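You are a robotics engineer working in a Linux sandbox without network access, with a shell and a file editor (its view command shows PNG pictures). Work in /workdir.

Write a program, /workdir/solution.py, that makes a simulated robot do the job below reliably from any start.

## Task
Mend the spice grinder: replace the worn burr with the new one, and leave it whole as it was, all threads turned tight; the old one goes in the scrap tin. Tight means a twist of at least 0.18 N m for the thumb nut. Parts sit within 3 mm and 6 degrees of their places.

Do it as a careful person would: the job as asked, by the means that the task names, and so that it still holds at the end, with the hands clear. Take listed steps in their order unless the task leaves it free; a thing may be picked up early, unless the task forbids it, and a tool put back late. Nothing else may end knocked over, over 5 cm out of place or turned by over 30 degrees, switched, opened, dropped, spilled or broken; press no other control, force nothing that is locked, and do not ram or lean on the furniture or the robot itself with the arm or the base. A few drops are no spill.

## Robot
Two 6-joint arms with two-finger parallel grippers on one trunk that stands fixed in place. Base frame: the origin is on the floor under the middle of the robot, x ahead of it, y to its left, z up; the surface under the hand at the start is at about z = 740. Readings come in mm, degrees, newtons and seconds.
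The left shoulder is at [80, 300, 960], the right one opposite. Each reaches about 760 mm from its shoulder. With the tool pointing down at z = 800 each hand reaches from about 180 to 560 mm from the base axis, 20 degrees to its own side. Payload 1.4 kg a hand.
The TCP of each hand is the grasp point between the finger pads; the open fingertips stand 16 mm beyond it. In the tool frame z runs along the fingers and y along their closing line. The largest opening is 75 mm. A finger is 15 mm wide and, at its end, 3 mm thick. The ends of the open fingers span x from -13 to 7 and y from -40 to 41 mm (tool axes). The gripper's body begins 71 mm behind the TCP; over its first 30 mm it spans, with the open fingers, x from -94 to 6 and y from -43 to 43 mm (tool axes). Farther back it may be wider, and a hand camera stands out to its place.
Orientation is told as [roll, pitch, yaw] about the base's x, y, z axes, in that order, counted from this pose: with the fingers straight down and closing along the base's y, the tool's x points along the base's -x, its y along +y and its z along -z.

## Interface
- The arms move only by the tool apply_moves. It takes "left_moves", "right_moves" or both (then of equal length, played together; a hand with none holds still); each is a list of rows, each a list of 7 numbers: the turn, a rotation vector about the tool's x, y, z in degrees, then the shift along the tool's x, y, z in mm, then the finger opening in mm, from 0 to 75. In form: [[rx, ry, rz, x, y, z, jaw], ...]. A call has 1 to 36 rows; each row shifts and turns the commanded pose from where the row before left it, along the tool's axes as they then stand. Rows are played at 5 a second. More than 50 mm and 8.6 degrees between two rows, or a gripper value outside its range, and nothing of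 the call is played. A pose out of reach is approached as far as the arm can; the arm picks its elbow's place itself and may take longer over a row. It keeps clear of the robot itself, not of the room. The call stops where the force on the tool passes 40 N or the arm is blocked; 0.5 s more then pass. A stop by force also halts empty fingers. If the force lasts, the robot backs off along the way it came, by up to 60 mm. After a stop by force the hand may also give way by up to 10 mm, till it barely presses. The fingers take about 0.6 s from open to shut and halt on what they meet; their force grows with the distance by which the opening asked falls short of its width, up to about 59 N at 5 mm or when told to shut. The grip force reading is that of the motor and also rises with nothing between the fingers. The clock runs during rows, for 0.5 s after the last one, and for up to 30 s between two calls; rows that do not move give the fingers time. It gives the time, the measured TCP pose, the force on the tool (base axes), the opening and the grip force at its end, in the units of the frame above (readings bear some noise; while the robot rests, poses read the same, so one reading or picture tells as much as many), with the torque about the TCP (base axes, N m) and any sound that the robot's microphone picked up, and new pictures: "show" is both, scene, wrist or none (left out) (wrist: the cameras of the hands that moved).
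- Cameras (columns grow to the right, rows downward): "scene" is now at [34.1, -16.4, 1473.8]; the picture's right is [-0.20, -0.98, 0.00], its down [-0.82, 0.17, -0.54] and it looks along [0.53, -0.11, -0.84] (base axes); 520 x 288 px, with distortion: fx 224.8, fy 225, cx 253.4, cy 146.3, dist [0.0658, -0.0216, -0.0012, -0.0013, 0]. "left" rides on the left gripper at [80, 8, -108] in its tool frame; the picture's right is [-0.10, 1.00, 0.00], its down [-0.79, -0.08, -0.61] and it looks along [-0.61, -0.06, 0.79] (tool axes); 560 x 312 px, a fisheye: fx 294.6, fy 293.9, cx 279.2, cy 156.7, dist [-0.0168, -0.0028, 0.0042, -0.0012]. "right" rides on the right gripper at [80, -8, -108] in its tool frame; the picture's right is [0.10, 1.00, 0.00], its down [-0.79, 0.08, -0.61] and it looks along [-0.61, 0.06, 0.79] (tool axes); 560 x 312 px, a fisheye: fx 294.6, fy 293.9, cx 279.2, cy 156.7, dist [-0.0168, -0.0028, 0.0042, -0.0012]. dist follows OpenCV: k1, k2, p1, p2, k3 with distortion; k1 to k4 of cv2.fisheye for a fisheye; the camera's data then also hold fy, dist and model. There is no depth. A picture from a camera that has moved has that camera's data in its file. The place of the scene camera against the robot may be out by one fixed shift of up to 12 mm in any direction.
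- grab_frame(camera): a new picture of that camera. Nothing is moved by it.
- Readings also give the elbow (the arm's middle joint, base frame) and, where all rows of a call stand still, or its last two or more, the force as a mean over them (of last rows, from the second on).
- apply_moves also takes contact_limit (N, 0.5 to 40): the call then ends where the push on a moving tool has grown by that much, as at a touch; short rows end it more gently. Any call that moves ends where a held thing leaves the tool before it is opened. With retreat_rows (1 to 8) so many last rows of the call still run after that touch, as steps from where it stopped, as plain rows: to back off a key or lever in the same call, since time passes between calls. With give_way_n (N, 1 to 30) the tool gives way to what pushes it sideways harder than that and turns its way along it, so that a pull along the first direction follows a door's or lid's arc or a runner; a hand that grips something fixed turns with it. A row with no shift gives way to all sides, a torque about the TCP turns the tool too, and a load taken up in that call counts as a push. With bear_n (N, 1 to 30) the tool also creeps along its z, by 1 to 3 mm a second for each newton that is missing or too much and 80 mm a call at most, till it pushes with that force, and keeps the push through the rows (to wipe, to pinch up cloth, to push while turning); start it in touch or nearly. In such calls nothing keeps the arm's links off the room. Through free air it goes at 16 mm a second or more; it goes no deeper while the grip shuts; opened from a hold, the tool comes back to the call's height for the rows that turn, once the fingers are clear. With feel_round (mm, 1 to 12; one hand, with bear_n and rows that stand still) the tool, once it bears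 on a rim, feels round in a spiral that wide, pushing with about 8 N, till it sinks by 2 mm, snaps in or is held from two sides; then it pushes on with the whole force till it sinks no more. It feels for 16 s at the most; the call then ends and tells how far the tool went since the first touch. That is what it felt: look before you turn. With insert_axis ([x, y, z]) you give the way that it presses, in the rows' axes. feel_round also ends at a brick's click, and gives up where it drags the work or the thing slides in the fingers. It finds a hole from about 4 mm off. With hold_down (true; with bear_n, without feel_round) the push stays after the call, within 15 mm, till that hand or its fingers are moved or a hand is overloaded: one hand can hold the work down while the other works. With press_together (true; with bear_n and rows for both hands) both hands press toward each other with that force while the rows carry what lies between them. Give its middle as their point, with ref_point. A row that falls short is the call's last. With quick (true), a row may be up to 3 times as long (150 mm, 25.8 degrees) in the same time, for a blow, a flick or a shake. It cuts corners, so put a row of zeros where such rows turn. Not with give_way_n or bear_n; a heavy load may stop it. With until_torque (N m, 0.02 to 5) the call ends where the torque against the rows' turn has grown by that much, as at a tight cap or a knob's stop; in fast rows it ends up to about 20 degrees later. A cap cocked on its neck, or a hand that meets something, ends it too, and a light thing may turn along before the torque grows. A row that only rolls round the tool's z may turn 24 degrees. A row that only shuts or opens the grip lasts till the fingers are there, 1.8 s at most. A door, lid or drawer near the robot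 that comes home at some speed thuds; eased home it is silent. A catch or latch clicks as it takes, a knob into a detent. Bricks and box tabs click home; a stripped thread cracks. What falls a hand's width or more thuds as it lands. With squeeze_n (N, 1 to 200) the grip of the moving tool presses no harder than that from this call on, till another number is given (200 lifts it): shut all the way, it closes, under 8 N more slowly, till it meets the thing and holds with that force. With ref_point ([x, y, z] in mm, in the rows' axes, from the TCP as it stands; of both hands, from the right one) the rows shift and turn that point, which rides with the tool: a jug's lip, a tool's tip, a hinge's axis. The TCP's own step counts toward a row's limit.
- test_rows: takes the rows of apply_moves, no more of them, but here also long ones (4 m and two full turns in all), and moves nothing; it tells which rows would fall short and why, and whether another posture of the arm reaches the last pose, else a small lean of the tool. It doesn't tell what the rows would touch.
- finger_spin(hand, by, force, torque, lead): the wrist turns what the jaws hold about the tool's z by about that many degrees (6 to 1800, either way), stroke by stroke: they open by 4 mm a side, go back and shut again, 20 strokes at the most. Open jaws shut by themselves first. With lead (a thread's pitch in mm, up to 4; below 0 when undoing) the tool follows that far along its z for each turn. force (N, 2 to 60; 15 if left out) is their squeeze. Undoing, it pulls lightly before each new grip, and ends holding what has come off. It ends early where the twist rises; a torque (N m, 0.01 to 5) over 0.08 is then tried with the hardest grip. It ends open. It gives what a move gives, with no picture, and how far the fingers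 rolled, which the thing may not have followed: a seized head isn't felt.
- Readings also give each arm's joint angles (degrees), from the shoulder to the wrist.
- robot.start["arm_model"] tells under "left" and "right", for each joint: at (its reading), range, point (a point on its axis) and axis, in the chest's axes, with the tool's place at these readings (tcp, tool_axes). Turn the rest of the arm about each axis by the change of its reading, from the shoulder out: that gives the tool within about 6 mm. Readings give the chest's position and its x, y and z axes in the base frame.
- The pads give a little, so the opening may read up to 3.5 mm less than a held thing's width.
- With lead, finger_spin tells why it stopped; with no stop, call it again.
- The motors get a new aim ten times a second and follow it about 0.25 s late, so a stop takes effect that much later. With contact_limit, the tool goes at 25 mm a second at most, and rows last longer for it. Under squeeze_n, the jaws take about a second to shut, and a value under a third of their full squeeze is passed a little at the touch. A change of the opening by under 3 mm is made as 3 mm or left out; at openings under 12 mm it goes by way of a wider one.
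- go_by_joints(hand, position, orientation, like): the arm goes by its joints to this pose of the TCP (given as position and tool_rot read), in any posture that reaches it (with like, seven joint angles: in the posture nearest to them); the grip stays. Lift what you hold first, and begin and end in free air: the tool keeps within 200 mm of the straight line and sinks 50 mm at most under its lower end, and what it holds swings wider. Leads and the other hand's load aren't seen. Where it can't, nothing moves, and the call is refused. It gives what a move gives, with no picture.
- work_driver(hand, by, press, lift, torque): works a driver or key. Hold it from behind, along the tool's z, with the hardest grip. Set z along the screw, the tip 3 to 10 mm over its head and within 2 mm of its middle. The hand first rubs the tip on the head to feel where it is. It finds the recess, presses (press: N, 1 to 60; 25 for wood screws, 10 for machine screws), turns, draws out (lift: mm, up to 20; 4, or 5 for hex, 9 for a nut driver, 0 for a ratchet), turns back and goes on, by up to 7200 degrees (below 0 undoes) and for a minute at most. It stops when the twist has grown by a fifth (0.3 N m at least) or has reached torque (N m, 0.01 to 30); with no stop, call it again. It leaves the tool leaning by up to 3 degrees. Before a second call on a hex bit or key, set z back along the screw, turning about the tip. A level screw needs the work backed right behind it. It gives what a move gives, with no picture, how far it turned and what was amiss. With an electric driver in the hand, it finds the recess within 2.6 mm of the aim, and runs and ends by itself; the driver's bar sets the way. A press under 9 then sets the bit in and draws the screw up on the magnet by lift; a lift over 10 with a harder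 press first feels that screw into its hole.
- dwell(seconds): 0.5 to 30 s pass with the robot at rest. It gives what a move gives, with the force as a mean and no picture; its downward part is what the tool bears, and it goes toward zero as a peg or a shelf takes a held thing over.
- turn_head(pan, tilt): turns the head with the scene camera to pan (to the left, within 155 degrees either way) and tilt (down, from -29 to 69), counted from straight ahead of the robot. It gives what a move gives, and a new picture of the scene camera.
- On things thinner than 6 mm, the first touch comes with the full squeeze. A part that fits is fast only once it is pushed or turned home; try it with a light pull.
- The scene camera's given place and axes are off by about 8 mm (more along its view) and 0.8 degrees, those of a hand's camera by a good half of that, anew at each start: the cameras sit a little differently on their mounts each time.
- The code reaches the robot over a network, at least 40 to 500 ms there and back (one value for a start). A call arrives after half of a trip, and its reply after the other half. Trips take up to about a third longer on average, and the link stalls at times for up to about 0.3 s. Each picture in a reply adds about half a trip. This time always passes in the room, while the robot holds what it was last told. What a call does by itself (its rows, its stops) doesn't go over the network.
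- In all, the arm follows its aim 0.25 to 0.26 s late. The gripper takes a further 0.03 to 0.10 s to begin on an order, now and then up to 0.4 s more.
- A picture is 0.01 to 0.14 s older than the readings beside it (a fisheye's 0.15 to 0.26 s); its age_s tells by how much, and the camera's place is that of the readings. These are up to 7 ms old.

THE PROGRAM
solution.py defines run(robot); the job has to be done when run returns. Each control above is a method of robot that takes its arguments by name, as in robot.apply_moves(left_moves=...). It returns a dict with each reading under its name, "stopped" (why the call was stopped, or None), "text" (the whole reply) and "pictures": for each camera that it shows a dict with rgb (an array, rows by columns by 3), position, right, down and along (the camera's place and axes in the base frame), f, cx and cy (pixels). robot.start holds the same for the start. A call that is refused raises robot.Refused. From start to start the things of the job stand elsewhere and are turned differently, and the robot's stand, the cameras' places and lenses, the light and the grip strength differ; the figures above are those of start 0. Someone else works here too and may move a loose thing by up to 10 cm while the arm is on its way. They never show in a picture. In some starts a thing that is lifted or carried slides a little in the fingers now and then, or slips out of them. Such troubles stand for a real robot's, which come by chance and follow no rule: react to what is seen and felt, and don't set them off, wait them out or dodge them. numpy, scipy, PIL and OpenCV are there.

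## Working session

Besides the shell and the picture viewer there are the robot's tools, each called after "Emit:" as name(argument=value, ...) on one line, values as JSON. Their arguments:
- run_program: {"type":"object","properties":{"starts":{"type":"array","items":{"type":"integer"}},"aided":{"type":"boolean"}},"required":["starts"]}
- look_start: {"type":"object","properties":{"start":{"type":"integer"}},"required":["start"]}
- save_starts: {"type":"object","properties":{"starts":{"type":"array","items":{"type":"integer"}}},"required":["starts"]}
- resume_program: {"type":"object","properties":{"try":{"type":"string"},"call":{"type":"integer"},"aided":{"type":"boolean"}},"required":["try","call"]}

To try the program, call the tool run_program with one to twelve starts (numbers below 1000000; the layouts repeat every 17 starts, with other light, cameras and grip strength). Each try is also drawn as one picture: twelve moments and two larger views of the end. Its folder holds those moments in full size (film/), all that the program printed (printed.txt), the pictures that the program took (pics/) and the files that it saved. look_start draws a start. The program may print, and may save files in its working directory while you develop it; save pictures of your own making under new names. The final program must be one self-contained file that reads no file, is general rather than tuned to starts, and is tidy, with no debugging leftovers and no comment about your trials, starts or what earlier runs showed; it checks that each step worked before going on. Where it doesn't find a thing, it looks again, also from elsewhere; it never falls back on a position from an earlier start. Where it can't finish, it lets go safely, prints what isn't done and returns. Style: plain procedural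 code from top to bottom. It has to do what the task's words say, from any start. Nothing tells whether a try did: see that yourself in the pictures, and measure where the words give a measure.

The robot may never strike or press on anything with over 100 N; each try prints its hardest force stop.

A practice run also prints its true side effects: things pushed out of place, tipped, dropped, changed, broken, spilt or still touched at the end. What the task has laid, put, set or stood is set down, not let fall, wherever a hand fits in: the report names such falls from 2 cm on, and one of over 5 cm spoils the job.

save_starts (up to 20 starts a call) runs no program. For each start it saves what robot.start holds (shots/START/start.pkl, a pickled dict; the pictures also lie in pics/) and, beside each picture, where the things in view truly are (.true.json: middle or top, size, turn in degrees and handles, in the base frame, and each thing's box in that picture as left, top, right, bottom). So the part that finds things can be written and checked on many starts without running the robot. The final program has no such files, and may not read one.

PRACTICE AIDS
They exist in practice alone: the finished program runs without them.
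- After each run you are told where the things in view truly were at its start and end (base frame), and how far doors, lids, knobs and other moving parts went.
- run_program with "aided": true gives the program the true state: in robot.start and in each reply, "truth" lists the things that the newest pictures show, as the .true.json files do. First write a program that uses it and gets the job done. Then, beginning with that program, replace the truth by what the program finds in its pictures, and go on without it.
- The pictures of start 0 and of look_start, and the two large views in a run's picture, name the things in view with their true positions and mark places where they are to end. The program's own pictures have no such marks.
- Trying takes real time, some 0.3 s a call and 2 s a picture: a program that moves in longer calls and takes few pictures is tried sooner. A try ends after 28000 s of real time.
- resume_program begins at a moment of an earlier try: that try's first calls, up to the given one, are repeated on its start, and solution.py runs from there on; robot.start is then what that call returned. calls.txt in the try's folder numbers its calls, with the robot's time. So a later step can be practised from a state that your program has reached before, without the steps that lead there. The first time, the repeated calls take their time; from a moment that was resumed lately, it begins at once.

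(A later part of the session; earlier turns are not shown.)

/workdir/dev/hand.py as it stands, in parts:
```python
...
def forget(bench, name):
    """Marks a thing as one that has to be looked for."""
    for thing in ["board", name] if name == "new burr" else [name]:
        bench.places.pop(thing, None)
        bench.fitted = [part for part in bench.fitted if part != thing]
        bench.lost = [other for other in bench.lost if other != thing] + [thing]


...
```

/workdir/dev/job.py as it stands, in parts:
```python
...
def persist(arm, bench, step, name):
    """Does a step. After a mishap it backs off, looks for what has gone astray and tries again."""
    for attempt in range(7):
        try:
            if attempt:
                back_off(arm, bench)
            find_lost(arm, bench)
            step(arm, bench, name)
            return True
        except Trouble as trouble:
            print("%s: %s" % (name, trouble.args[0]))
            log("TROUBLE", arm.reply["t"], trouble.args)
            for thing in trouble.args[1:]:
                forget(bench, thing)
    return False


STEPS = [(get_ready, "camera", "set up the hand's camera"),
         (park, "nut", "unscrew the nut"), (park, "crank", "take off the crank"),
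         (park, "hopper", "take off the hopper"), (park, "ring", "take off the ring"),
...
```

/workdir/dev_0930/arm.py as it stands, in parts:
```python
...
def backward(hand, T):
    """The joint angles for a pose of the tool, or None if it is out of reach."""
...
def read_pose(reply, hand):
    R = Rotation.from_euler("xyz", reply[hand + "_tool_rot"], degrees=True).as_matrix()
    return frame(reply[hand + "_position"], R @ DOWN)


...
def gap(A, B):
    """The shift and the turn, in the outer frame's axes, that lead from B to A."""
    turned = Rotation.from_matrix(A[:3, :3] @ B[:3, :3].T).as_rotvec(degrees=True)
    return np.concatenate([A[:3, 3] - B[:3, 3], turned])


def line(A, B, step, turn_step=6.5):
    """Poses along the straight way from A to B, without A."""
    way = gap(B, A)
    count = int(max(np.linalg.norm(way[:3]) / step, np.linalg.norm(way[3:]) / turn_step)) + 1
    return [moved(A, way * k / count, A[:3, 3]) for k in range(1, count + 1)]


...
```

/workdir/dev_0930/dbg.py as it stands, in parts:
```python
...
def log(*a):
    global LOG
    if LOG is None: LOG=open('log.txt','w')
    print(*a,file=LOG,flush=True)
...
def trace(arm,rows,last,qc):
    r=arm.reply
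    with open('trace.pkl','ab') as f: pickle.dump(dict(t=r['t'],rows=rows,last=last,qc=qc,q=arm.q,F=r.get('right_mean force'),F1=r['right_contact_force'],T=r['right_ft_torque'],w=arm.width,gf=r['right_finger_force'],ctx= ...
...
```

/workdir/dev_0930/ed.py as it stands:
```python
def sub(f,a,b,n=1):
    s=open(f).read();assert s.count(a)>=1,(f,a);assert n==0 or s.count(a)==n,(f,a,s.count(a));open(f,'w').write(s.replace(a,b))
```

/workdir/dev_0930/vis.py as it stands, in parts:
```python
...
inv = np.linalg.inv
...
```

```bash
cd /workdir/dev; cat arm.py way.py dbg.py
```

```text
from vis import *
import dbg
from dbg import log

DOWN = np.diag([-1.0, 1.0, -1.0])
JOINT_RANGE = np.array([[-148, 173], [-88, 118], [22, 175], [-88, 88], [2, 178], [-118, 118]], float)
WRIST = np.array([-44.0, 0.0, -166.3])
UPPER_ARM, FOREARM = np.array([0.0, 0.0, 264.0]), np.array([245.0, 0.0, 60.0])


class Trouble(Exception):
    """A step did not work. Its arguments say why, and which things have to be looked for anew."""


def shoulder(hand):
    side = 1 if hand == "right" else -1
    return side, np.array([60.0, -300.0 * side, 960.0])


def forward(hand, q):
    """The tool's pose at these joint angles."""
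    side, base = shoulder(hand)
    tilt = turn("y", q[1] + q[2] + q[3] - 180)
    wrist = tilt @ turn("x", -side * (q[4] - 90)) @ turn("z", -side * q[5])
    p = [20, 0, 0] + turn("y", q[1]) @ UPPER_ARM + turn("y", q[1] + q[2] - 90) @ FOREARM
    p += tilt @ [0, 0, -74] + wrist @ WRIST
    swing = turn("z", side * q[0])
    return frame(base + swing @ p, swing @ wrist @ DOWN)


def backward(hand, T):
    """The joint angles for a pose of the tool, or None if it is out of reach."""
    side, base = shoulder(hand)
    wrist = apply(T, WRIST) - base
    swing = np.degrees(np.arctan2(wrist[1], wrist[0]))
    tilt, lean, roll = Rotation.from_matrix(turn("z", -swing) @ T[:3, :3] @ DOWN).as_euler("YXZ", degrees=True)
    x, _, z = turn("z", -swing) @ wrist + turn("y", tilt) @ [0, 0, 74] - [20, 0, 0]
    upper, fore = np.linalg.norm(UPPER_ARM), np.linalg.norm(FOREARM)
    cosine = (x * x + z * z - upper ** 2 - fore ** 2) / (2 * upper * fore)
    if abs(cosine) > 1:
        return None
    bend = np.arccos(cosine)
    lift = np.degrees(np.arctan2(x, z) - np.arctan2(fore * np.sin(bend), upper + fore * cosine))
    elbow = np.degrees(bend + np.arctan2(FOREARM[2], FOREARM[0]))
    return np.array([side * swing, lift, elbow, tilt + 180 - lift - elbow, 90 - side * lean, -side * roll])


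def read_pose(reply, hand):
    R = Rotation.from_euler("xyz", reply[hand + "_tool_rot"], degrees=True).as_matrix()
    return frame(reply[hand + "_position"], R @ DOWN)


def new_arm(robot, hand):
    """What is known about the arm: its aim and readings, their errors, and what it holds."""
    aim = read_pose(robot.start, hand)
    return SimpleNamespace(robot=robot, hand=hand, reply=robot.start, aim=aim, q=backward(hand, aim),
                           jaw=75.0, width=robot.start[hand + "_grip_width"], held=None, grip=None, span=None,
                           side=np.ones(6), bias=np.zeros(6), empty_bias=None, offset=np.zeros(6), shift=np.zeros(3),
                           eye=inv(aim) @ camera_pose(robot.start["pictures"][hand]))


def tool_pose(arm, q=None):
    """Where the tool truly is at these readings."""
    return frame(arm.shift) @ forward(arm.hand, (arm.q if q is None else q) + arm.offset)


def readings_for(arm, T):
    q = backward(arm.hand, frame(-arm.shift) @ T)
    return None if q is None else q - arm.offset


def reachable(arm, T, margin=5):
    """Whether the joints stay that many degrees inside their range, and the camera clear of the robot's stand."""
    q, eye = readings_for(arm, T), (T @ arm.eye)[:3, 3]
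    if q is None or (eye[0] < 192 + 2 * margin and eye[2] < 940):
        return False
    return min((q - JOINT_RANGE[:, 0]).min(), (JOINT_RANGE[:, 1] - q).min()) > margin


def gap(A, B):
    """The shift and the turn, in the outer frame's axes, that lead from B to A."""
    turned = Rotation.from_matrix(A[:3, :3] @ B[:3, :3].T).as_rotvec(degrees=True)
    return np.concatenate([A[:3, 3] - B[:3, 3], turned])


def line(A, B, step, turn_step=6.5):
    """Poses along the straight way from A to B, without A."""
    way = gap(B, A)
    count = int(max(np.linalg.norm(way[:3]) / step, np.linalg.norm(way[3:]) / turn_step)) + 1
    return [moved(A, way * k / count, A[:3, 3]) for k in range(1, count + 1)]


def friction(q):
    """By how many degrees each joint trails its aim when it turns."""
    return np.array([0.33, max(0.35, 0.65 + 0.95 * np.sin(np.radians(q[1]))), 0.87, 0.72, 0.65, 0.66])


def play(arm, aims, rest=0, **options):
    """Sends the tool's aim through these poses, one a row, and takes the readings."""
    rows = []
    for aim in aims:
        for T in line(arm.aim, aim, 48, 8.4):
            step = gap(inv(arm.aim) @ T, np.eye(4))
            rows.append([*map(float, step[3:]), *map(float, step[:3]), float(arm.jaw)])
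            arm.aim = T
    rows += [[0, 0, 0, 0, 0, 0, float(arm.jaw)]] * rest
    for first in range(0, len(rows), 36):
        arm.reply = arm.robot.apply_moves(**{arm.hand + "_moves": rows[first:first + 36]}, **options)
        arm.q = backward(arm.hand, read_pose(arm.reply, arm.hand))
        arm.width = arm.reply[arm.hand + "_grip_width"]
        dbg.trace(arm, rows[first:first + 36], first + 36 >= len(rows), backward(arm.hand, arm.aim))
        if arm.reply["stopped"] or "out of reach" in arm.reply["text"]:
            log("STOPPED", arm.reply["stopped"], arm.reply["text"][-400:].replace("\n", " | "))
            arm.aim = read_pose(arm.reply, arm.hand)
            raise Trouble("the arm was stopped (%s)" % arm.reply["stopped"])


def force(arm):
    return np.array(arm.reply.get(arm.hand + "_mean force") or arm.reply[arm.hand + "_contact_force"])


def follow(arm, poses, rest=3, free=True):
    """Leads the tool through true poses, aiming each joint ahead by what its friction holds back.

    After a move through free air, what the joints still lag teaches the sag under the present load."""
    here, before = arm.q.copy(), arm.q
    lead = backward(arm.hand, arm.aim) - here
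    run, aims = np.zeros(6), []
    for T in poses:
        if not reachable(arm, T, -2):
            raise Trouble("a place is out of the arm's reach")
        step = readings_for(arm, T) - here
        step[np.abs(step) < 0.06] = 0
        here += step
        arm.side = np.where(step == 0, arm.side, np.sign(step))
        run = np.where(step * run < 0, step, run + step)
        lead = np.where(step == 0, lead, arm.bias + arm.side * friction(here))
        aims.append(forward(arm.hand, here + lead))
    play(arm, aims, rest)
    if free and force(arm)[2] < 5:
        late = np.clip(here - arm.q, -1.5, 1.5)
        sure = (run != 0) & ((np.abs(run) > 1) & (np.abs(arm.q - before) > 0.1) | (late * run < 0))
        arm.bias += sure * (late - np.clip(0.5 * late, -0.15, 0.15))


def move(arm, T, step=5, **options):
    follow(arm, line(tool_pose(arm), T, step), **options)


def settle(arm, T, tolerance, point=(0, 0, 0)):
    """Brings a point of the tool to where it lies at T, creeping with the elbow and the wrist, in free air."""
    if np.linalg.norm(gap(T, tool_pose(arm))[:3]) > 4:
        move(arm, T)
    weight, slack = np.array([1, 1, 0.5]), np.zeros(6)
    for _ in range(6):
        here, before = apply(tool_pose(arm), point), arm.q
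        miss = weight * (apply(T, point) - here)
        if np.linalg.norm(miss) < tolerance:
            break
        J = np.array([weight * (apply(tool_pose(arm, arm.q + d), point) - here) for d in 0.1 * np.eye(6)]).T / 0.1
        options = []
        for joints in ([3], [4], [2], [3, 4], [2, 4], [2, 3], [2, 3, 4]):
            step = np.zeros(6)
            step[joints] = np.linalg.solve(J[:, joints].T @ J[:, joints] + 0.5 * np.eye(len(joints)), J[:, joints].T @ miss)
            options.append((np.linalg.norm(J @ step - miss) + 0.15 * len(joints) + 0.2 * (step * arm.side < 0).sum(), step))
        step = min(options, key=lambda option: option[0])[1]
        way = np.sign(step)
        slack = np.where(way == -arm.side, 1.35 * friction(arm.q), slack)
        arm.side = np.where(way == 0, arm.side, way)
        play(arm, [forward(arm.hand, backward(arm.hand, arm.aim) + 0.9 * step + way * slack)], 2)
        slack = np.where((way != 0) & (way * (arm.q - before) < 0.3 * np.abs(step)), 0.12, 0)
    log("  settle", _, apply(tool_pose(arm), point) - apply(T, point))
from find import *
from functools import lru_cache


def tool_at(p, pitch, yaw):
    """The tool's pose with the closing line level and the fingers leaning ahead by pitch."""
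    return frame(p, turn("z", yaw) @ turn("y", -pitch) @ DOWN)


def wrapped(angle):
    return (angle + 180) % 360 - 180


def heading(v):
    return np.degrees(np.arctan2(v[1], v[0]))


def bearing(arm, p):
    return heading(p - shoulder(arm.hand)[1])


def distance(arm, p):
    return apart(p, shoulder(arm.hand)[1])


def apart(p, q):
    return np.linalg.norm((p - q)[:2])


def polar(arm, radius, angle, z):
    base = shoulder(arm.hand)[1]
    return np.array([base[0], base[1], z]) + turn("z", angle) @ [radius, 0, 0]


def yaw_of(T):
    return heading(T[:3, 1]) - 90


def tilt_of(T):
    return np.degrees(np.arccos(np.clip(T[2, 2], -1, 1)))


def upright(T):
    return frame(T[:3, 3], turn("z", yaw_of(T)))


def facing(arm, p, pitch, side, back, height):
    """A pose of the tool that far before and above a point, turned by side from the arm's bearing to it."""
    yaw = bearing(arm, p) + side
    return tool_at(p + turn("z", yaw) @ [-back, 0, height], pitch, yaw)


def grinder_shape(bench, without=()):
    return BASE + [piece for name in bench.fitted if name not in without for piece in seated(name)]


def things(bench, without=()):
    """All that is known to stand on the table, as solids with their poses."""
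    loose = [(SHAPE[name], T) for name, T in bench.places.items() if name not in without]
    return loose + ([] if bench.grinder is None or "grinder" in without else [(grinder_shape(bench, without), bench.grinder)])


@lru_cache
def hand_skin(width):
    return np.vstack([skin(gripper(width) + WRIST_AND_CAMERA), skin([s for s in gripper(width) if s["colour"]], 5)])


@lru_cache
def part_skin(name):
    return skin(SHAPE[name], 8)


def hand_points(arm):
    """Points on the hand and on what it holds, in the tool's frame."""
    points = hand_skin(round(max(arm.jaw, arm.width)))
    return np.vstack([points, apply(arm.grip, part_skin(arm.held))]) if arm.held else points


def room(points, T, others):
    """How far the points of the hand at this pose stay from the table and from the other things."""
    placed = apply(T, points)
    return min(placed[:, 2].min() - TABLE, clearance(placed, others))


def is_free(arm, bench, poses, margin):
    """Whether the hand can take all these poses with that much room round it."""
    points, others = hand_points(arm), things(bench)
    return all(reachable(arm, T, 3) for T in poses) and all(room(points, T, others) > margin for T in poses)


def by_joints(arm, A, B):
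    """Poses from A to B on the way along which all joints turn evenly."""
    a, b = readings_for(arm, A), readings_for(arm, B)
    count = int((np.abs(b - a) / [4, 4, 5, 6, 6, 7]).max()) + 1
    return [tool_pose(arm, a + (b - a) * k / count) for k in range(1, count + 1)]


def way_out(arm, T, level, radius):
    """Poses from T straight up to that level, as far as the arm reaches, and then back to that distance from its base."""
    way = [T]
    while True:
        T = way[-1]
        up, back = raised(T, 20), frame(turn("z", bearing(arm, T[:3, 3])) @ [-20, 0, 0]) @ T
        if T[2, 3] < level and reachable(arm, up, 4):
            way.append(up)
        elif distance(arm, T[:3, 3]) > radius and reachable(arm, back, 4):
            way.append(back)
        else:
            return way


def travel(arm, bench, goal):
    """Goes to a pose by the lowest way that stays clear of the things on the table."""
    if not reachable(arm, goal, 0):
        raise Trouble("a place is out of the arm's reach")
    start = tool_pose(arm)
    far = abs(bearing(arm, goal[:3, 3]) - bearing(arm, start[:3, 3])) > 12
    points, others = hand_points(arm), things(bench)
    for margin in (20, 10):
        for level in np.arange(min(start[2, 3], goal[2, 3]), 1080, 20):
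            out, back = (way_out(arm, T, level, 490 if far else 800) for T in (start, goal))
            aloft = [tool_at(polar(arm, 330, bearing(arm, T[:3, 3]), level), 25, bearing(arm, T[:3, 3])) for T in (start, goal)]
            for via in ([], aloft) if level > 1000 else ([],):
                stops = [out[-1]] + via + [back[-1]]
                across = [T for A, B in zip(stops, stops[1:]) for T in by_joints(arm, A, B)]
                if is_free(arm, bench, across, margin) and all(room(points, T, others) > 2 for T in out[2:] + back[2:]):
                    log("  travel", margin, int(level), len(via), goal[:3, 3], len(out), len(across), len(back))
                    return follow(arm, out[1:] + across + back[::-1][1:], 5)
    raise Trouble("there is no clear way for the hand")
import pickle,numpy as np,cv2
np.set_printoptions(precision=2,suppress=True,linewidth=220)
LOG=None
def log(*a):
    global LOG
    if LOG is None: LOG=open('log.txt','w')
    print(*a,file=LOG,flush=True)
def truth(s,name):
    for x in s.get('truth') or []:
        if x['name']==name and 'centre' in x: return x
N=[0,0];CTX={}
def keep(arm,view):
    CTX["held"]=arm.held;CTX["grip"]=arm.grip
    N[0]+=1;pic=view[0];pic['n']=N[0]
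    pickle.dump(dict(pic=dict(pic),C=view[1],tool=view[2][0][1],width=arm.width,q=arm.q,t=arm.reply['t'],truth=arm.reply.get('truth'),ctx=dict(CTX)),open('v%03d.pkl'%N[0],'wb'))
    cv2.imwrite('v%03d_right.png'%N[0],pic['rgb'][:,:,::-1])
def draw(view,items,label=''):
    import mdl
    N[1]+=1
    im=mdl.overlay(view[0],[(s,T,view,c) for (s,T),c in zip(items,[(0,255,255),(255,0,255),(0,255,0),(255,255,0)])],label='v%d %s'%(view[0].get('n',0),label))
    cv2.imwrite('o%03d.jpg'%N[1],im)
def tr(s):
    return ' | '.join('%s %s y%d t%d'%(x['name'].split()[-1][:4],[int(v) for v in x['centre']],x['yaw'],x['tilt']) for x in s.get('truth') or [] if 'centre' in x and x['name'].split()[-1] not in('leaflet','tin','board'))
class Counting:
    def __init__(s,robot,n=0): globals()['AIDED']=robot.start.get('truth') is not None;s._r=robot;s.n=n;s.start=robot.start;s.Refused=robot.Refused
    def __getattr__(s,k):
        f=getattr(s._r,k)
        def g(**kw):
            s.n+=1;return f(**kw)
        return g
def checkpoint(name,arm,*more):
    r=arm.robot;arm.robot=None;rep=arm.reply;arm.reply={k:v for k,v in rep.items() if k!='pictures'}
    pickle.dump((r.n,N,arm,more),open('cp_%s.pkl'%name,'wb'));arm.robot=r;log('CHECKPOINT',name,'call',r.n)
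def restore(robot,f):
    n,NN,arm,more=pickle.load(open(f,'rb'));arm.robot=Counting(robot,n);N[:]=NN
    return (arm,*more)

def trace(arm,rows,last,qc):
    r=arm.reply
    with open('trace.pkl','ab') as f: pickle.dump(dict(t=r['t'],rows=rows,last=last,qc=qc,q=arm.q,F=r.get('right_mean force'),F1=r['right_contact_force'],T=r['right_ft_torque'],w=arm.width,gf=r['right_finger_force'],ctx=dict(CTX),text=r['text']),f)
def traces(run):
    out=[];f=open(run+'/trace.pkl','rb')
    while True:
        try: out.append(pickle.load(f))
        except EOFError: return out
def state(arm,tag):
    r=arm.reply;extra=[l for l in r['text'].split('\n') if not l.startswith(('right_','left_','t:','chest','head','right joints'))]
    s=tr(arm.robot.grab_frame(camera='right'),arm.held) if r.get('truth') is not None or AIDED else ''
    log('%.1f'%r['t'],tag,'w',arm.width,r['right_finger_force'],'F',r.get('right_mean force'),'T',r['right_ft_torque'],extra or '',s)
AIDED=False
def tr(s,only=None):
    return ' | '.join('%s %s y%d t%d'%(x['name'].replace('spice grinder ','').replace('grinding ','').replace('grinder ','').replace('brass ','').replace('thumb ',''),[int(v) for v in x['centre']],x['yaw'],x['tilt']) for x in s.get('truth') or [] if 'centre' in x and x['name'].split()[-1] not in('leaflet','tin','board') and (only is None or only in x['name'] or 'base' in x['name']))
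def step(name,arm,bench):
    CTX['step']=name;log('=====',name,'t',arm.reply['t'],'view',N[0],'bias',arm.bias);checkpoint(name.replace(' ','_'),arm,bench)
def scene(robot):
    r=robot.grab_frame(camera='scene');k=CTX['scenes']=CTX.get('scenes',0)+1
    pickle.dump(dict(pic=r['pictures']['scene'],truth=r.get('truth')),open('scene%d.pkl'%k,'wb'));cv2.imwrite('scene%d.png'%k,r['pictures']['scene']['rgb'][:,:,::-1])
def layout():
    import os,json,glob
    s=int(os.getcwd().split('start')[-1].split('_')[0])%17;th={}
    for f in glob.glob('/workdir/shots/%d/pics/*.true.json'%s):
        for x in json.load(open(f))['things']:
            if 'centre' in x: th.setdefault(x['name'],x)
    return th
def seed(robot,bench):
    global AIDED
    from vis import frame,turn
    AIDED=bool(robot.start.get('truth'));th=layout()
    P=lambda n,z:frame([*th[n]['centre'][:2],z],turn('z',th[n]['yaw']))
    bench.grinder=P('thumb nut',740)
    bench.places.update({'tin':P('scrap tin',740),'board':P('spares board',740),'new burr':P('new burr',th['new burr']['foot_top_z'][0])})
def leaning(arm,bench):
    if layout()['new burr']['tilt']>5: raise SystemExit
def draws(views,shape,T,label=''):
    import mdl
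    N[1]+=1
    if views: mdl.tile([mdl.overlay(v[0],[(shape,T,v,(0,255,255))],sc=1.5,label='v%d %s'%(v[0].get('n',0),label)) for v in views],2,'o%03d.jpg'%N[1])
```

```bash
cd /workdir/dev; cat parts.py find.py; cat build.py head.txt use.sh x8.py
```

```text
from arm import *

TABLE = 740.0
SEAT = {"worn burr": 72.0, "new burr": 72.0, "ring": 72.0, "hopper": 78.0, "crank": 152.0, "nut": 166.0}
SHAFT_TOP = 176.0
PAD = np.array([1.0, 0.0, 11.0])


def finger(side, slider):
    tip = [(7.1, 0, 16), (7.1, 2.8, 16), (-5.5, 0, 16.3), (-5.5, 2, 16.3)]
    middle = [(7.1, 0, -9.7), (7.1, 7, -9.7), (-24.1, 0, -9.7), (-24.1, 2, -9.7)]
    root = [(7.1, 0, -51.4), (7.1, 23.9, -51.4), (-51, 0, -51.4), (-51, 2, -51.4)]
    mount = [(x, y, z) for x in (7.2, -60) for y in (0, 25) for z in (-51, -72)]
    pieces = [(tip + middle, DARK), (middle + root, DARK), (mount, None)]
    if slider:
        pieces.append(([(x, y, z) for x in (7, -20) for y in (-34.7, 20.6) for z in (-62.6, -75)], DARK))
    return [solid(np.array(points) * [1, side, 1], colour, False) for points, colour in pieces]


FINGERS = {1: finger(1, False), -1: finger(-1, True)}
PALM = [block((-94, -45, -130), (6, 45, -71.5), None), block((-62, -45, -72), (-22, 45, -61), None)]
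WRIST_AND_CAMERA = [block((-90, -45, -260), (2, 45, -130), None), block((62, -30, -150), (108, 14, -112), None)]


def shifted(piece, by):
    planes = piece["planes"].copy()
    planes[:, 3] -= planes[:, :3] @ by
    return dict(piece, planes=planes, **{key: piece[key] + by for key in ("a", "b", "middle", "faces")})


def gripper(width):
    return PALM + [shifted(piece, np.array([0, side * width / 2, 0])) for side in FINGERS for piece in FINGERS[side]]


def hole(radius, z):
    """The mouth of a bore in the top of a part at that height, or in its underside at zero."""
    return lathe([(radius, z - 0.2), (radius, z + 0.05)] if z else [(radius, -0.05), (radius, 0.2)], BORE, creases=False)


def burr(colour):
    return [lathe([(16.6, 0), (16.6, 10), (9.4, 23.7)], colour, creases=False), hole(5.9, 23.7), hole(5.9, 0)]


SQUARE = [(a * half, b * half, z) for half, z in ((3.9, 151.7), (3.9, 163), (2.75, 165.5)) for a in (-1, 1) for b in (-1, 1)]
BASE = [block((-62, -62, 2.4), (62, 62, 14.4), GREEN, 4),
        block((-49.6, -49.6, 13.4), (49.6, 49.6, 64.4), OTHER, creases=False),
        block((-55.3, -55.3, 63.4), (55.3, 55.3, 72), GREEN, 4.1),
        lathe([(26.9, 72), (26.9, 77.5)], GREEN, creases=False),
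        block((-8, -75, 15), (8, -50, 45), None),
        lathe([(5.45, 72), (5.45, 151.7)], STEEL, creases=False, sides=24),
        solid(np.array(SQUARE), STEEL, False),
        lathe([(2.7, 164.5), (2.7, SHAFT_TOP)], STEEL, creases=False, sides=24)]
BASE += [lathe([(3.8, 72), (3.5, 73)], BRASS, (x, y), False, 16) for x in (-42.5, 42.5) for y in (-42.5, 42.5)]
SHAPE = {
    "nut": [lathe([(7.6, 0), (7.6, 6)], BRASS, creases=False), lathe([(12.8, 5), (12.8, 17)], BRASS),
            hole(3.3, 17), hole(3.3, 0)],
    "crank": [block((-10.8, -10.8, 0), (10.8, 10.8, 14.1), GREEN),
              block((5, -5.9, 0.2), (75.8, 5.9, 5.8), GREEN, 1.5),
              lathe([(6, 5.8), (10.8, 22), (11.5, 27), (11.2, 32), (9.5, 34.8), (6.5, 36)], None, (68.5, 0), False, 24)],
    "hopper": [lathe([(26.85, -0.5), (26.85, 25.8)], BRASS, creases=False),
               lathe([(26.85, 25.8), (45, 55.9)], BRASS),
               lathe([(9.6, 42), (9.6, 74.1)], BRASS), hole(41.7, 55.9)],
    "ring": [lathe([(22.8, 0), (22.8, 28.5)], OTHER, creases=False),
             lathe([(22.8, 28.5), (21.7, 29.8)], STEEL, creases=False), hole(18.1, 29.8), hole(18.1, 0),
             lathe([(13, 21), (13, 22)], None)],
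    "worn burr": burr(DARK),
    "new burr": burr(WHITE),
    "tin": [block((-53, -43, 0), (53, 43, 4), RED)]
           + [block((x - 1.2, -43, 0), (x + 1.2, 43, 28), RED) for x in (-53.8, 53.8)]
           + [block((-53, y - 1.2, 0), (53, y + 1.2, 28), RED) for y in (-43.8, 43.8)],
    "board": [block((-50, -55, 0), (50, 55, 10), PALE)]}

FLOOR = {"board": 10.0, "tin": 4.0}
# The tilts at which a round part can lie on a table, and the same for the crank as turns about its x and y.
RESTS = {"nut": (0, 90, 180), "ring": (0, 90), "hopper": (0, 72, 153), "crank": (0, 90, 180),
         "worn burr": (0, 118, 90, 180, 28), "new burr": (0, 118, 90, 180, 28)}
CRANK_RESTS = ((0, 0), (90, 0), (-90, 0), (180, -15))


def raised(T, by):
    return frame([0, 0, by]) @ T


def seated(name):
    return [shifted(piece, np.array([0, 0, SEAT[name]])) for piece in SHAPE[name]]


def corners(solids):
    return np.unique(np.vstack([s["faces"].reshape(-1, 3) for s in solids]), axis=0)


def skin(solids, spacing=12):
    """Points spread over the faces of the solids, with all their corners."""
    count = int(100 / spacing)
    shares = np.array([(i, j, count - i - j) for i in range(count + 1) for j in range(count + 1 - i)]) / count
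    points = (shares @ np.vstack([s["faces"] for s in solids])).reshape(-1, 3)
    return np.vstack([corners(solids), points[np.unique((points / spacing).round(), axis=0, return_index=True)[1]]])


def clearance(points, things):
    """About how far the points stay from the things, each a list of solids with its pose."""
    least = 100.0
    for solids, T in things:
        local = apply(inv(T), points)
        for s in solids:
            near = local[np.linalg.norm(local - s["middle"], axis=1) < s["radius"] + least]
            if len(near):
                least = min(least, (near @ s["planes"][:, :3].T + s["planes"][:, 3]).max(1).min())
    return least
from parts import *

# Brightness, red against green and green against blue, as logarithms against the table's: mean and spread.
HUES = {GREEN: ((-0.55, -0.48, -0.2), (0.4, 0.11, 0.09)), BRASS: ((-0.45, 0.03, 0.55), (0.45, 0.13, 0.2)),
        STEEL: ((-0.2, -0.21, -0.17), (0.4, 0.06, 0.06)), WHITE: ((0.43, -0.25, -0.24), (0.3, 0.05, 0.055)),
        DARK: ((-0.9, 0.02, 0.0), (0.25, 0.08, 0.08)), RED: ((-0.4, 0.78, -0.13), (0.35, 0.2, 0.1)),
        PALE: ((0.67, -0.22, -0.08), (0.14, 0.065, 0.06)), WOOD: ((-0.05, 0.0, 0.0), (0.25, 0.05, 0.06))}
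TABLE_GRID = np.stack(np.meshgrid(np.arange(220, 780, 5.0), np.arange(-760, 300, 5.0), TABLE, indexing="ij"), -1)[:, :, 0]


def pixels_of(view, points):
    """Where points of the room show in a view; those behind the camera land outside the picture."""
    X = apply(inv(view[1]), points)
    return np.where(X[..., 2:] > 5, project(view[0], X), -10)


def pick(image, uv):
    """The values of an image at these pixels, and zero outside it."""
    u, v = np.round(uv[..., 0]).astype(int), np.round(uv[..., 1]).astype(int)
    height, width = image.shape
    return image[v.clip(0, height - 1), u.clip(0, width - 1)] * ((u >= 0) & (u < width) & (v >= 0) & (v < height))


def paint(view, items, value):
    """An image of things in a view, each piece drawn over those before it with the value for its colour."""
    image = np.zeros(view[0]["rgb"].shape[:2], np.uint8)
    for solids, T in items:
        for s in solids:
            X = apply(inv(view[1]) @ T, np.vstack([s["a"], s["b"], (s["a"] + s["b"]) / 2]))
            if (X[:, 2] > 5).any():
                outline_uv = project(view[0], X[X[:, 2] > 5]).round().astype(np.int32)
                cv2.fillConvexPoly(image, cv2.convexHull(outline_uv), value(s["colour"]))
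    return image


def grown(mask, by):
    return cv2.dilate(mask.astype(np.uint8), cv2.getStructuringElement(cv2.MORPH_ELLIPSE, (2 * by + 1, 2 * by + 1))) > 0


def colours_of(shape):
    """The colours by which a shape is told from the rest."""
    colours = {s["colour"] for s in shape} & set(HUES)
    if PALE in colours:
        return {PALE, WHITE}
    return colours & {GREEN, BRASS} or ({STEEL, WHITE} if colours & {STEEL, WHITE} else colours)


def likeness(view, colours):
    """How much each pixel looks like one of the colours, and where neither the hand nor a known thing can mislead."""
    pic, hand, known = view[0], view[2][:1], view[2][1:]
    hand = grown(paint(view, hand, lambda colour: 1), 3)
    uv = pixels_of(view, TABLE_GRID[16:76, 30:190].reshape(-1, 3))
    uv = uv[pick(~hand & (paint(view, known, lambda colour: 1) == 0), uv)].round().astype(int)
    logs = np.log(cv2.GaussianBlur(pic["rgb"].astype(np.float32), (0, 0), 0.8) + 10)
    if len(uv) < 20:
        return np.zeros(hand.shape), np.zeros_like(hand)
    hue = (logs - np.median(logs[uv[:, 1], uv[:, 0]], axis=0)) @ np.array([[1 / 3, 1 / 3, 1 / 3], [1, -1, 0], [0, 1, -1]]).T
    fits = {colour: np.exp(-0.5 * (((hue - mean) / spread) ** 2).sum(2)) for colour, (mean, spread) in HUES.items()}
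    clear = ~hand & ~grown(paint(view, known, lambda colour: int(colour in colours or colour not in HUES)), 2)
    return sum(fits[colour] for colour in colours) / (sum(fits.values()) + 0.003) * clear, clear


def colour_match(shape, T, views, maps, shifts=np.zeros((1, 3))):
    """For each shift of the pose: how much more the shape's silhouette has its colours than the rim round it."""
    colours, total, seen = colours_of(shape), np.zeros(len(shifts)), 0.0
    for view, (like, clear) in zip(views, maps):
        drawn = paint(view, [([s for s in shape if s["colour"] != BORE], T)], lambda colour: 2 if colour in colours else 1)
        inside, rim = (np.argwhere(mask)[:, ::-1] for mask in (drawn == 2, grown(drawn, 4) & (drawn == 0)))
        if min(len(inside), len(rim)) > 20:
            way = pixels_of(view, T[:3, 3] + shifts) - pixels_of(view, T[:3, 3])
            inside, rim = (uv[::len(uv) // 200 + 1] + way[:, None] for uv in (inside, rim))
            total += pick(like, inside).mean(1) - 0.7 * pick(like, rim).mean(1)
            seen += pick(clear, inside).mean()
    return total / max(seen, 0.4 * len(views) + 0.2)


def edge_match(shape, T, views):
    """A quick measure of how well the outline lies on edges, when it may slide by some pixels in each view."""
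    slides = np.array([(u, v) for u in np.linspace(-9, 9, 13) for v in np.linspace(-9, 9, 13)])
    total, count = 0.0, 1
    for view in views:
        marks = visible(shape, T, view, 0.02)
        if (marks[:, 9] > 0).any():
            uv, _, normal = in_picture(marks[marks[:, 9] > 0], T, view)
            inner, outer = (sample(tones(view[0], 1.2), uv + slides[:, None] + side * normal) for side in (-1.5, 1.5))
            total, count = total + edge_strength(inner, outer).sum(1).max(), count + len(uv)
    return total / count


def likely_spots(shape, views, maps):
    """The places on the table where the views agree on a patch of the shape's colours and size, the best first."""
    size = np.ptp(corners(shape), axis=0)
    uvs = [pixels_of(view, TABLE_GRID + [0, 0, size[2] / 2]) for view in views]
    like, clear = (sum(pick(pair[k], uv) for pair, uv in zip(maps, uvs)) for k in (0, 1))
    above, width = like / np.maximum(clear, min(len(views), 1.5)), size[:2].min() / 5
    patch = cv2.GaussianBlur(above, (0, 0), 0.3 * width) - cv2.GaussianBlur(above, (0, 0), 0.9 * width)
    peaks = np.flatnonzero((patch == cv2.dilate(patch, np.ones((7, 7)))) & (patch > 0.02))
    return list(TABLE_GRID.reshape(-1, 3)[peaks[np.argsort(-patch.ravel()[peaks])]])


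def resting_turns(name):
    """The orientations in which a thing may be met."""
    yaws = [turn("z", yaw) for yaw in range(0, 360, 15)]
    if name == "crank":
        return [yaw @ turn("xy", rest) for rest in CRANK_RESTS for yaw in yaws]
    if name in RESTS:
        return [yaw @ turn("y", tilt) for tilt in RESTS[name] for yaw in (yaws if tilt % 180 else yaws[:1])]
    return yaws if name == "grinder" else yaws[:12]


def best_pose(shape, turns, spots, views, maps, spread):
    """Tries the shape in each orientation round each spot. Gives the pose that fits best, and how well from 0 to 1."""
    points, tried = corners(shape), []
    steps = np.linspace(-1, 1, 13) * (12 + 0.15 * np.ptp(points, axis=0).max())
    shifts = np.array([(x, y, 0) for x in steps for y in steps])
    for spot in spots:
        placed = []
        for R in turns:
            low, high = (points @ R.T).min(0), (points @ R.T).max(0)
            T = frame(spot - [(low[0] + high[0]) / 2, (low[1] + high[1]) / 2, low[2]], R)
            match = colour_match(shape, T, views, maps, shifts)
            if match.max() > 0.05:
                T = frame(shifts[match.argmax()]) @ T
                placed.append((match.max() * edge_match(shape, T, views) ** 2, T))
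        tried += [(promise * 0.8 ** rank, T) for rank, (promise, T) in enumerate(sorted(placed, key=lambda one: -one[0]))]
    fits = [(np.eye(4), 0.0)]
    for first, T in sorted(tried, key=lambda one: -one[0])[:12]:
        pivot = apply(T, points.mean(0))
        T = refine(shape, T, spread, views, pivot)[0]
        counts = [len(visible(shape, T, view)) for view in views]
        share = sum(count * refine(shape, T, doubt(2.5, 1), [view], pivot)[1] for view, count in zip(views, counts)) / (sum(counts) + 1)
        fits.append((T, np.sqrt(share * max(colour_match(shape, T, views, maps)[0], 0))))
        log("    try %.2f -> share %.2f all %.2f" % (first, share, fits[-1][1]), T[:3, 3], T[:3, 2])
    return max(fits, key=lambda fit: fit[1])
"""Joins the modules into the one-file program."""
import re,sys,ast
ORDER=[('vis','Seeing: camera models, convex solids and fitting their outlines to edges'),('arm','Moving the arm'),('parts','The shapes of the hand and of the things'),
       ('find','Finding things by their colours'),('way','Clear ways for the hand'),('see','Looking at the grinder and its parts'),('hand','Taking parts and setting them down'),('job','The job')]
imports=[];body=[]
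for name,title in ORDER:
    lines=[]
    for l in open('/workdir/dev/%s.py'%name).read().split('\n'):
        t=l.strip()
        if re.match(r'(from \S+ )?import ',l):
            if l.split()[1] not in [n for n,_ in ORDER]+['dbg']: imports.append(l)
        elif not t.startswith(('dbg.','log(','robot = dbg.')): lines.append(l)
    body.append('# %s\n\n%s\n'%((' '+title+' ').center(110,'-'),'\n'.join(lines).strip('\n')))
text='\n\n'.join(body)
text=text.replace('''    work(arm, bench, list(STEPS))


def work(arm, bench, steps):
''','''    steps = list(STEPS)
''')
std=sorted(i for i in imports if i.split()[1] in('types','functools'));other=sorted((i for i in imports if i not in std),key=lambda i:(i.startswith('from'),i))
head=open('/workdir/dev/head.txt').read()
text=head+'\n'+'\n'.join(std)+'\n\n'+'\n'.join(other)+'\n\n'+text
ast.parse(text);assert 'dbg' not in text and ' log(' not in text
open(sys.argv[1] if len(sys.argv)>1 else '/workdir/solution.py','w').write(text)
print(len(text.split('\n')),'lines')
"""Mends the spice grinder with the right hand: takes it apart, swaps the burr and puts it together again.

All places come from the hand's camera, by fitting the known shapes of the things to the edges in its pictures.
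Poses are 4 x 4 matrices in the base frame, in mm; angles are in degrees. "arm" holds what is known about the arm
and its load, "bench" what is known about the things on the table.
"""
#!/bin/bash
printf 'import sys\nsys.path.insert(0,"/workdir/dev")\nfrom %s import run\n' $1 > /workdir/solution.py
from job import *
def true_nut(arm):
    s=arm.robot.grab_frame(camera='right'); x=dbg.truth(s,'thumb nut'); return x and x['centre']
def seen(arm,bench):
    g=see_grinder(arm,bench,check_held(arm))
    return gap(tool_pose(arm)@arm.grip, seat_pose(g,'nut'))[:3]
def stir(arm,tool,axis,reach,turns=3):
    n=8*turns
    poses=[frame(turn('z',45*k)@[reach*(k+2)/(n+2),0,0])@tool for k in range(n)]
    follow(arm,poses+[tool],free=False)
def run(robot):
    arm,bench=dbg.restore(robot,'/workdir/runs/015_start14/cp_10_nut.pkl'); dbg.AIDED=True
    take(arm,bench,'nut')
    seat0=fitting_pose(arm,bench)
    for mode in ('own','builtin'):
        for k,(r,a) in enumerate([(1.5,0),(1.5,180),(2.5,90),(2.5,270),(2.5,0),(2.5,180)]):
            seat=hover(arm,bench,seat0)
            tool=frame(turn('z',a)@[r,0,0])@seat@inv(arm.grip)
            settle(arm,raised(tool,13),0.6,arm.grip[:3,3])
            if mode=='own':
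                move(arm,raised(tool,1.5),3,free=False)
                log('EXP',mode,r,a,'down',gap(tool_pose(arm)@arm.grip,seat)[:3],force(arm),seen(arm,bench),true_nut(arm))
                stir(arm,raised(tool,1.5),seat[:3,3],4)
                log('EXP',mode,r,a,'stir',gap(tool_pose(arm)@arm.grip,seat)[:3],force(arm),seen(arm,bench),true_nut(arm))
                move(arm,raised(tool,26),4,free=False)
            else:
                down=tool_pose(arm)[:3,:3].T@[0,0,-1]
                arm.reply=arm.robot.apply_moves(right_moves=[[0,0,0,0,0,0,0]]*2,bear_n=8,feel_round=4,insert_axis=[float(v) for v in down])
                arm.q=backward('right',read_pose(arm.reply,'right'))
                log('EXP text',arm.reply['stopped'],[l for l in arm.reply['text'].split('\n') if not l.startswith(('left','chest','head'))])
                log('EXP',mode,r,a,'feel',gap(tool_pose(arm)@arm.grip,seat)[:3],force(arm),seen(arm,bench),true_nut(arm),'aim-read',gap(arm.aim,read_pose(arm.reply,'right')))
                play(arm,[],4)
                log('EXP',mode,r,a,'rest',gap(tool_pose(arm)@arm.grip,seat)[:3],force(arm))
                was=arm.aim; play(arm,[raised(was,z) for z in (6,12,18,24,30,36)],4)
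                log('EXP',mode,r,a,'up',gap(tool_pose(arm)@arm.grip,seat)[:3],force(arm),'aim-read',gap(arm.aim,read_pose(arm.reply,'right')))
                A=raised(read_pose(arm.reply,'right'),5)
                rot=Rotation.from_matrix(A[:3,:3]@DOWN).as_euler('xyz',degrees=True)
                arm.reply=arm.robot.go_by_joints(hand='right',position=[float(v) for v in A[:3,3]],orientation=[float(v) for v in rot])
                arm.aim=A;arm.q=backward('right',read_pose(arm.reply,'right'))
                log('EXP joints',arm.reply['t'],arm.reply['stopped'],'aim-read',gap(arm.aim,read_pose(arm.reply,'right')))
```

```bash
cd /workdir/dev; cat ed.py; cat > e_tmp.py <<'EOF'
from ed import sub
sub('arm.py','''    rows = []
    for aim in aims:
        for T in line(arm.aim, aim, 48, 8.4):
            step = gap(inv(arm.aim) @ T, np.eye(4))
            rows.append([*map(float, step[3:]), *map(float, step[:3]), float(arm.jaw)])
            arm.aim = T
    rows += [[0, 0, 0, 0, 0, 0, float(arm.jaw)]] * rest
    for first in range(0, len(rows), 36):
        arm.reply = arm.robot.apply_moves(**{arm.hand + "_moves": rows[first:first + 36]}, **options)
        arm.q = backward(arm.hand, read_pose(arm.reply, arm.hand))
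        arm.width = arm.reply[arm.hand + "_grip_width"]
        dbg.trace(arm, rows[first:first + 36], first + 36 >= len(rows), backward(arm.hand, arm.aim))
''','''    poses = [arm.aim]
    for aim in aims:
        poses += line(poses[-1], aim, 48, 8.4)
    poses += poses[-1:] * rest
    for first in range(1, len(poses), 36):
        batch = poses[first - 1:first + 36]
        steps = [gap(inv(A) @ B, np.eye(4)).round(6) for A, B in zip(batch, batch[1:])]
        rows = [[*map(float, step[3:]), *map(float, step[:3]), float(arm.jaw)] for step in steps]
        arm.reply = arm.robot.apply_moves(**{arm.hand + "_moves": rows}, **options)
        arm.aim, arm.q = batch[-1], backward(arm.hand, read_pose(arm.reply, arm.hand))
        arm.width = arm.reply[arm.hand + "_grip_width"]
        dbg.trace(arm, rows, first + 36 >= len(poses), backward(arm.hand, arm.aim))
''')
sub('job.py','''            for thing in trouble.args[1:]:
                forget(bench, thing)
    return False
''','''            for thing in trouble.args[1:]:
                forget(bench, thing)
        except (arm.robot.Refused, ArithmeticError, LookupError, TypeError, ValueError, cv2.error) as error:
            print("%s: %r" % (name, error))
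            dbg.error()
    return False
''')
EOF
python3 e_tmp.py; cat >> dbg.py <<'EOF'
def error():
    import traceback;log('ERROR',traceback.format_exc())
EOF
cat h3.py; cat dry.py; nproc
```

```text
def sub(f,a,b,n=1):
    s=open(f).read();assert s.count(a)>=1,(f,a);assert n==0 or s.count(a)==n,(f,a,s.count(a));open(f,'w').write(s.replace(a,b))
from h1 import *
import find,see,dbg
L=[]
find.log=lambda *a:L.append(' '.join(map(str,a)));see.log=lambda *a:None;dbg.draws=lambda *a:None
def sets(run):
    out=[];cur=[]
    for n in range(8,60):
        if not os.path.exists('%s/v%03d.pkl'%(run,n)): break
        d=D(run,n);T=d['tool'];r=np.linalg.norm(T[:2,3]-[60,-300])
        if T[2,3]>974 and T[2,2]<-.95 and min(abs(r-x) for x in(310,250,350))<6: cur.append(n)
        else:
            if len(cur)>2: out.append(cur)
            cur=[]
    return out
def case(run):
    s=int(run.split('start')[-1]);th=lay(s)
    bench=SimpleNamespace(grinder=frame([*th['thumb nut']['centre'][:2],740],turn('z',th['thumb nut']['yaw'])),fitted=["worn burr","ring","hopper","crank","nut"],places={},lost=[])
    return s,th,bench
if __name__=='__main__':
  runs=sorted(glob.glob('/workdir/runs/01[57]_start*'));only=[a for a in sys.argv[1:] if a.isdigit()]
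  for run in runs:
    s,th,bench=case(run)
    if only and str(s) not in only: continue
    for ns in sets(run)[:3 if s in(20,24,27) else 1]:
        views=[V(run,n) for n in ns[:5]];bench.places={};line='%d %s'%(s,ns[:5]);t=time.time()
        for name,true in (('tin','scrap tin'),('board','spares board'),('new burr','new burr')):
            L.clear();T,fit=recognise(bench,name,views);bench.places[name]=T
            line+=' | %s %.2f err %.0f'%(name,fit,np.linalg.norm(middle(name,T)[:2]-th[true]['centre'][:2]))
            if 'v' in sys.argv: print('\n'.join(L))
        print(line,'%.0fs'%(time.time()-t),flush=True)
"""Geometric dry run of the planner on the saved layouts."""
import sys,os,json,glob,time,pickle
import job,hand,see,way,find,parts,arm as armm,vis,dbg
from job import *
MODS=[job,hand,see,way,find,parts,armm]
def patch(name,f):
    for m in MODS:
        if hasattr(m,name): setattr(m,name,f)
OUT=[];S=SimpleNamespace()
patch('log',lambda *a:OUT.append(' '.join(map(str,a))))
for n in('state','step','draw','draws','keep'): setattr(dbg,n,lambda *a,**k:None)
def follow_(arm,poses,rest=3,free=True):
    for T in poses:
        if not reachable(arm,T,-2): raise Trouble('unreachable %s'%T[:3,3].round())
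    if poses: arm.q=readings_for(arm,poses[-1])
    S.rows+=len(poses)+rest+3
def play_(arm,aims,rest=0,**o):
    arm.width=arm.span if arm.jaw==0 else arm.jaw;S.rows+=rest+5
patch('follow',follow_);patch('play',play_)
patch('settle',lambda arm,T,tol,point=None:follow_(arm,[T]))
patch('look',lambda arm:(None,None,[]));patch('see_grip',lambda *a:None);patch('find_camera_mount',lambda a:None)
patch('see_grinder',lambda arm,bench,view:bench.grinder)
patch('see_part',lambda bench,name,view,least:bench.places[name])
patch('force',lambda arm:np.zeros(3))
def on_shaft(arm,bench,name,height=0): return seat_pose(bench.grinder,name),np.array([0,0,height+(1 if arm.held=='nut' and S.undo else 0) if name=='nut' else 0,0,0,4*(S.k<2 and name=='crank' and 'nut' in bench.fitted)],float)
patch('see_on_shaft',on_shaft)
patch('recognise',lambda bench,name,views,near=None,r=():(bench.places[name],1))
patch('screw_on',lambda arm,bench,name:(job.put_on(arm,bench,name),job.reach_nut(arm,bench,job.stroke_range(arm,bench)[1]),move(arm,raised(tool_pose(arm),35))))
def forget_(bench,name):
    T=bench.places.get(name)
    if T is not None: OUT.append('  FORGET %s tilt %.0f'%(name,tilt_of(T)));bench.places[name]=settle_part(name,T)
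def settle_part(name,T):
    t=tilt_of(T);allow={'nut':18,'hopper':18,'crank':22,'ring':30}.get(name,36)
    R=upright(T)[:3,:3] if t<allow else None
    if R is None:
        rest=min([r for r in RESTS[name] if r>40 and not('burr' in name and r==90)],key=lambda r:abs(r-t))
        R=Rotation.from_rotvec(unit(np.cross([0,0,1],T[:3,2]))*(rest-t),degrees=True).as_matrix()@T[:3,:3]
    if name=='crank' and t<allow: R=turn('z',heading(T[:3,0]))
    return rest_at(name,R,middle(name,T))
def rest_at(name,R,p):
    P=corners(SHAPE[name])@R.T;lo,hi=P.min(0),P.max(0)
    return frame([p[0]-(lo[0]+hi[0])/2,p[1]-(lo[1]+hi[1])/2,TABLE-lo[2]],R)
patch('forget',forget_)
def layout(s):
    th={}
    for f in glob.glob('/workdir/shots/%d/pics/*.true.json'%s):
        for x in json.load(open(f))['things']:
            if 'centre' in x: th.setdefault(x['name'],x)
    return th
def setup(s,seed=0):
    th=layout(s);start=pickle.load(open('/workdir/shots/%d/start.pkl'%s,'rb'))
    arm=new_arm(SimpleNamespace(start=start),'right');r=np.random.default_rng(seed+100*s)
    if seed:
        arm.offset=r.normal(size=6)*[.5,.8,.8,3.5,2.5,3.5];home=backward('right',tool_at(polar(arm,320,0,880),0,0))
        arm.shift=forward('right',home)[:3,3]-forward('right',home+arm.offset)[:3,3]
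    P=lambda n,z:frame([*th[n]['centre'][:2],z],turn('z',th[n]['yaw']))
    bench=SimpleNamespace(grinder=P('thumb nut',740),fitted=["worn burr","ring","hopper","crank","nut"],places={'tin':P('scrap tin',740),'board':P('spares board',740),'new burr':P('new burr',750)},lost=[])
    if th['new burr']['tilt']>5:
        c=np.array(th['new burr']['centre']);B=bench.places['board'];l=apply(inv(B),c)[:2]/[50,55];k=np.abs(l).argmax();out=B[:3,k]*np.sign(l[k])
        R=Rotation.from_rotvec(np.cross([0,0,1],out)*th['new burr']['tilt'],degrees=True).as_matrix()
        bench.places['new burr']=rest_at('new burr',R,c)
    S.rows=0;S.k=0;S.undo=True;OUT.clear()
    return arm,bench
def go(arm,bench,steps):
    for step,name,_ in steps:
        t=time.time()
        try:
            getattr(job,step.__name__)(arm,bench,name);bench.lost=[]
        except Trouble as e: OUT.append('  FAIL %s %s %s'%(step.__name__,name,e.args));return False
        if name=='nut': S.undo=False
        if time.time()-t>8: OUT.append('  SLOW %s %.0f'%(name,time.time()-t))
    return True
if __name__=='__main__':
    seed=int(sys.argv[1])
    for s in map(int,sys.argv[2:]) if sys.argv[2:] else range(17):
        arm,bench=setup(s,seed);ok=go(arm,bench,STEPS[:-1]+[(withdraw,'hand','')])
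        print('==',s,ok,S.rows/5,stroke_range(arm,bench)-bearing(arm,bench.grinder[:3,3]))
        for l in OUT:
            if l.split()[0] in('parking','tin','FAIL','SLOW','FORGET') or (l.split()[0]=='choose' and ('burr' in l or int(l.split('cost ')[1].split()[0])>12)): print(l)
2
```

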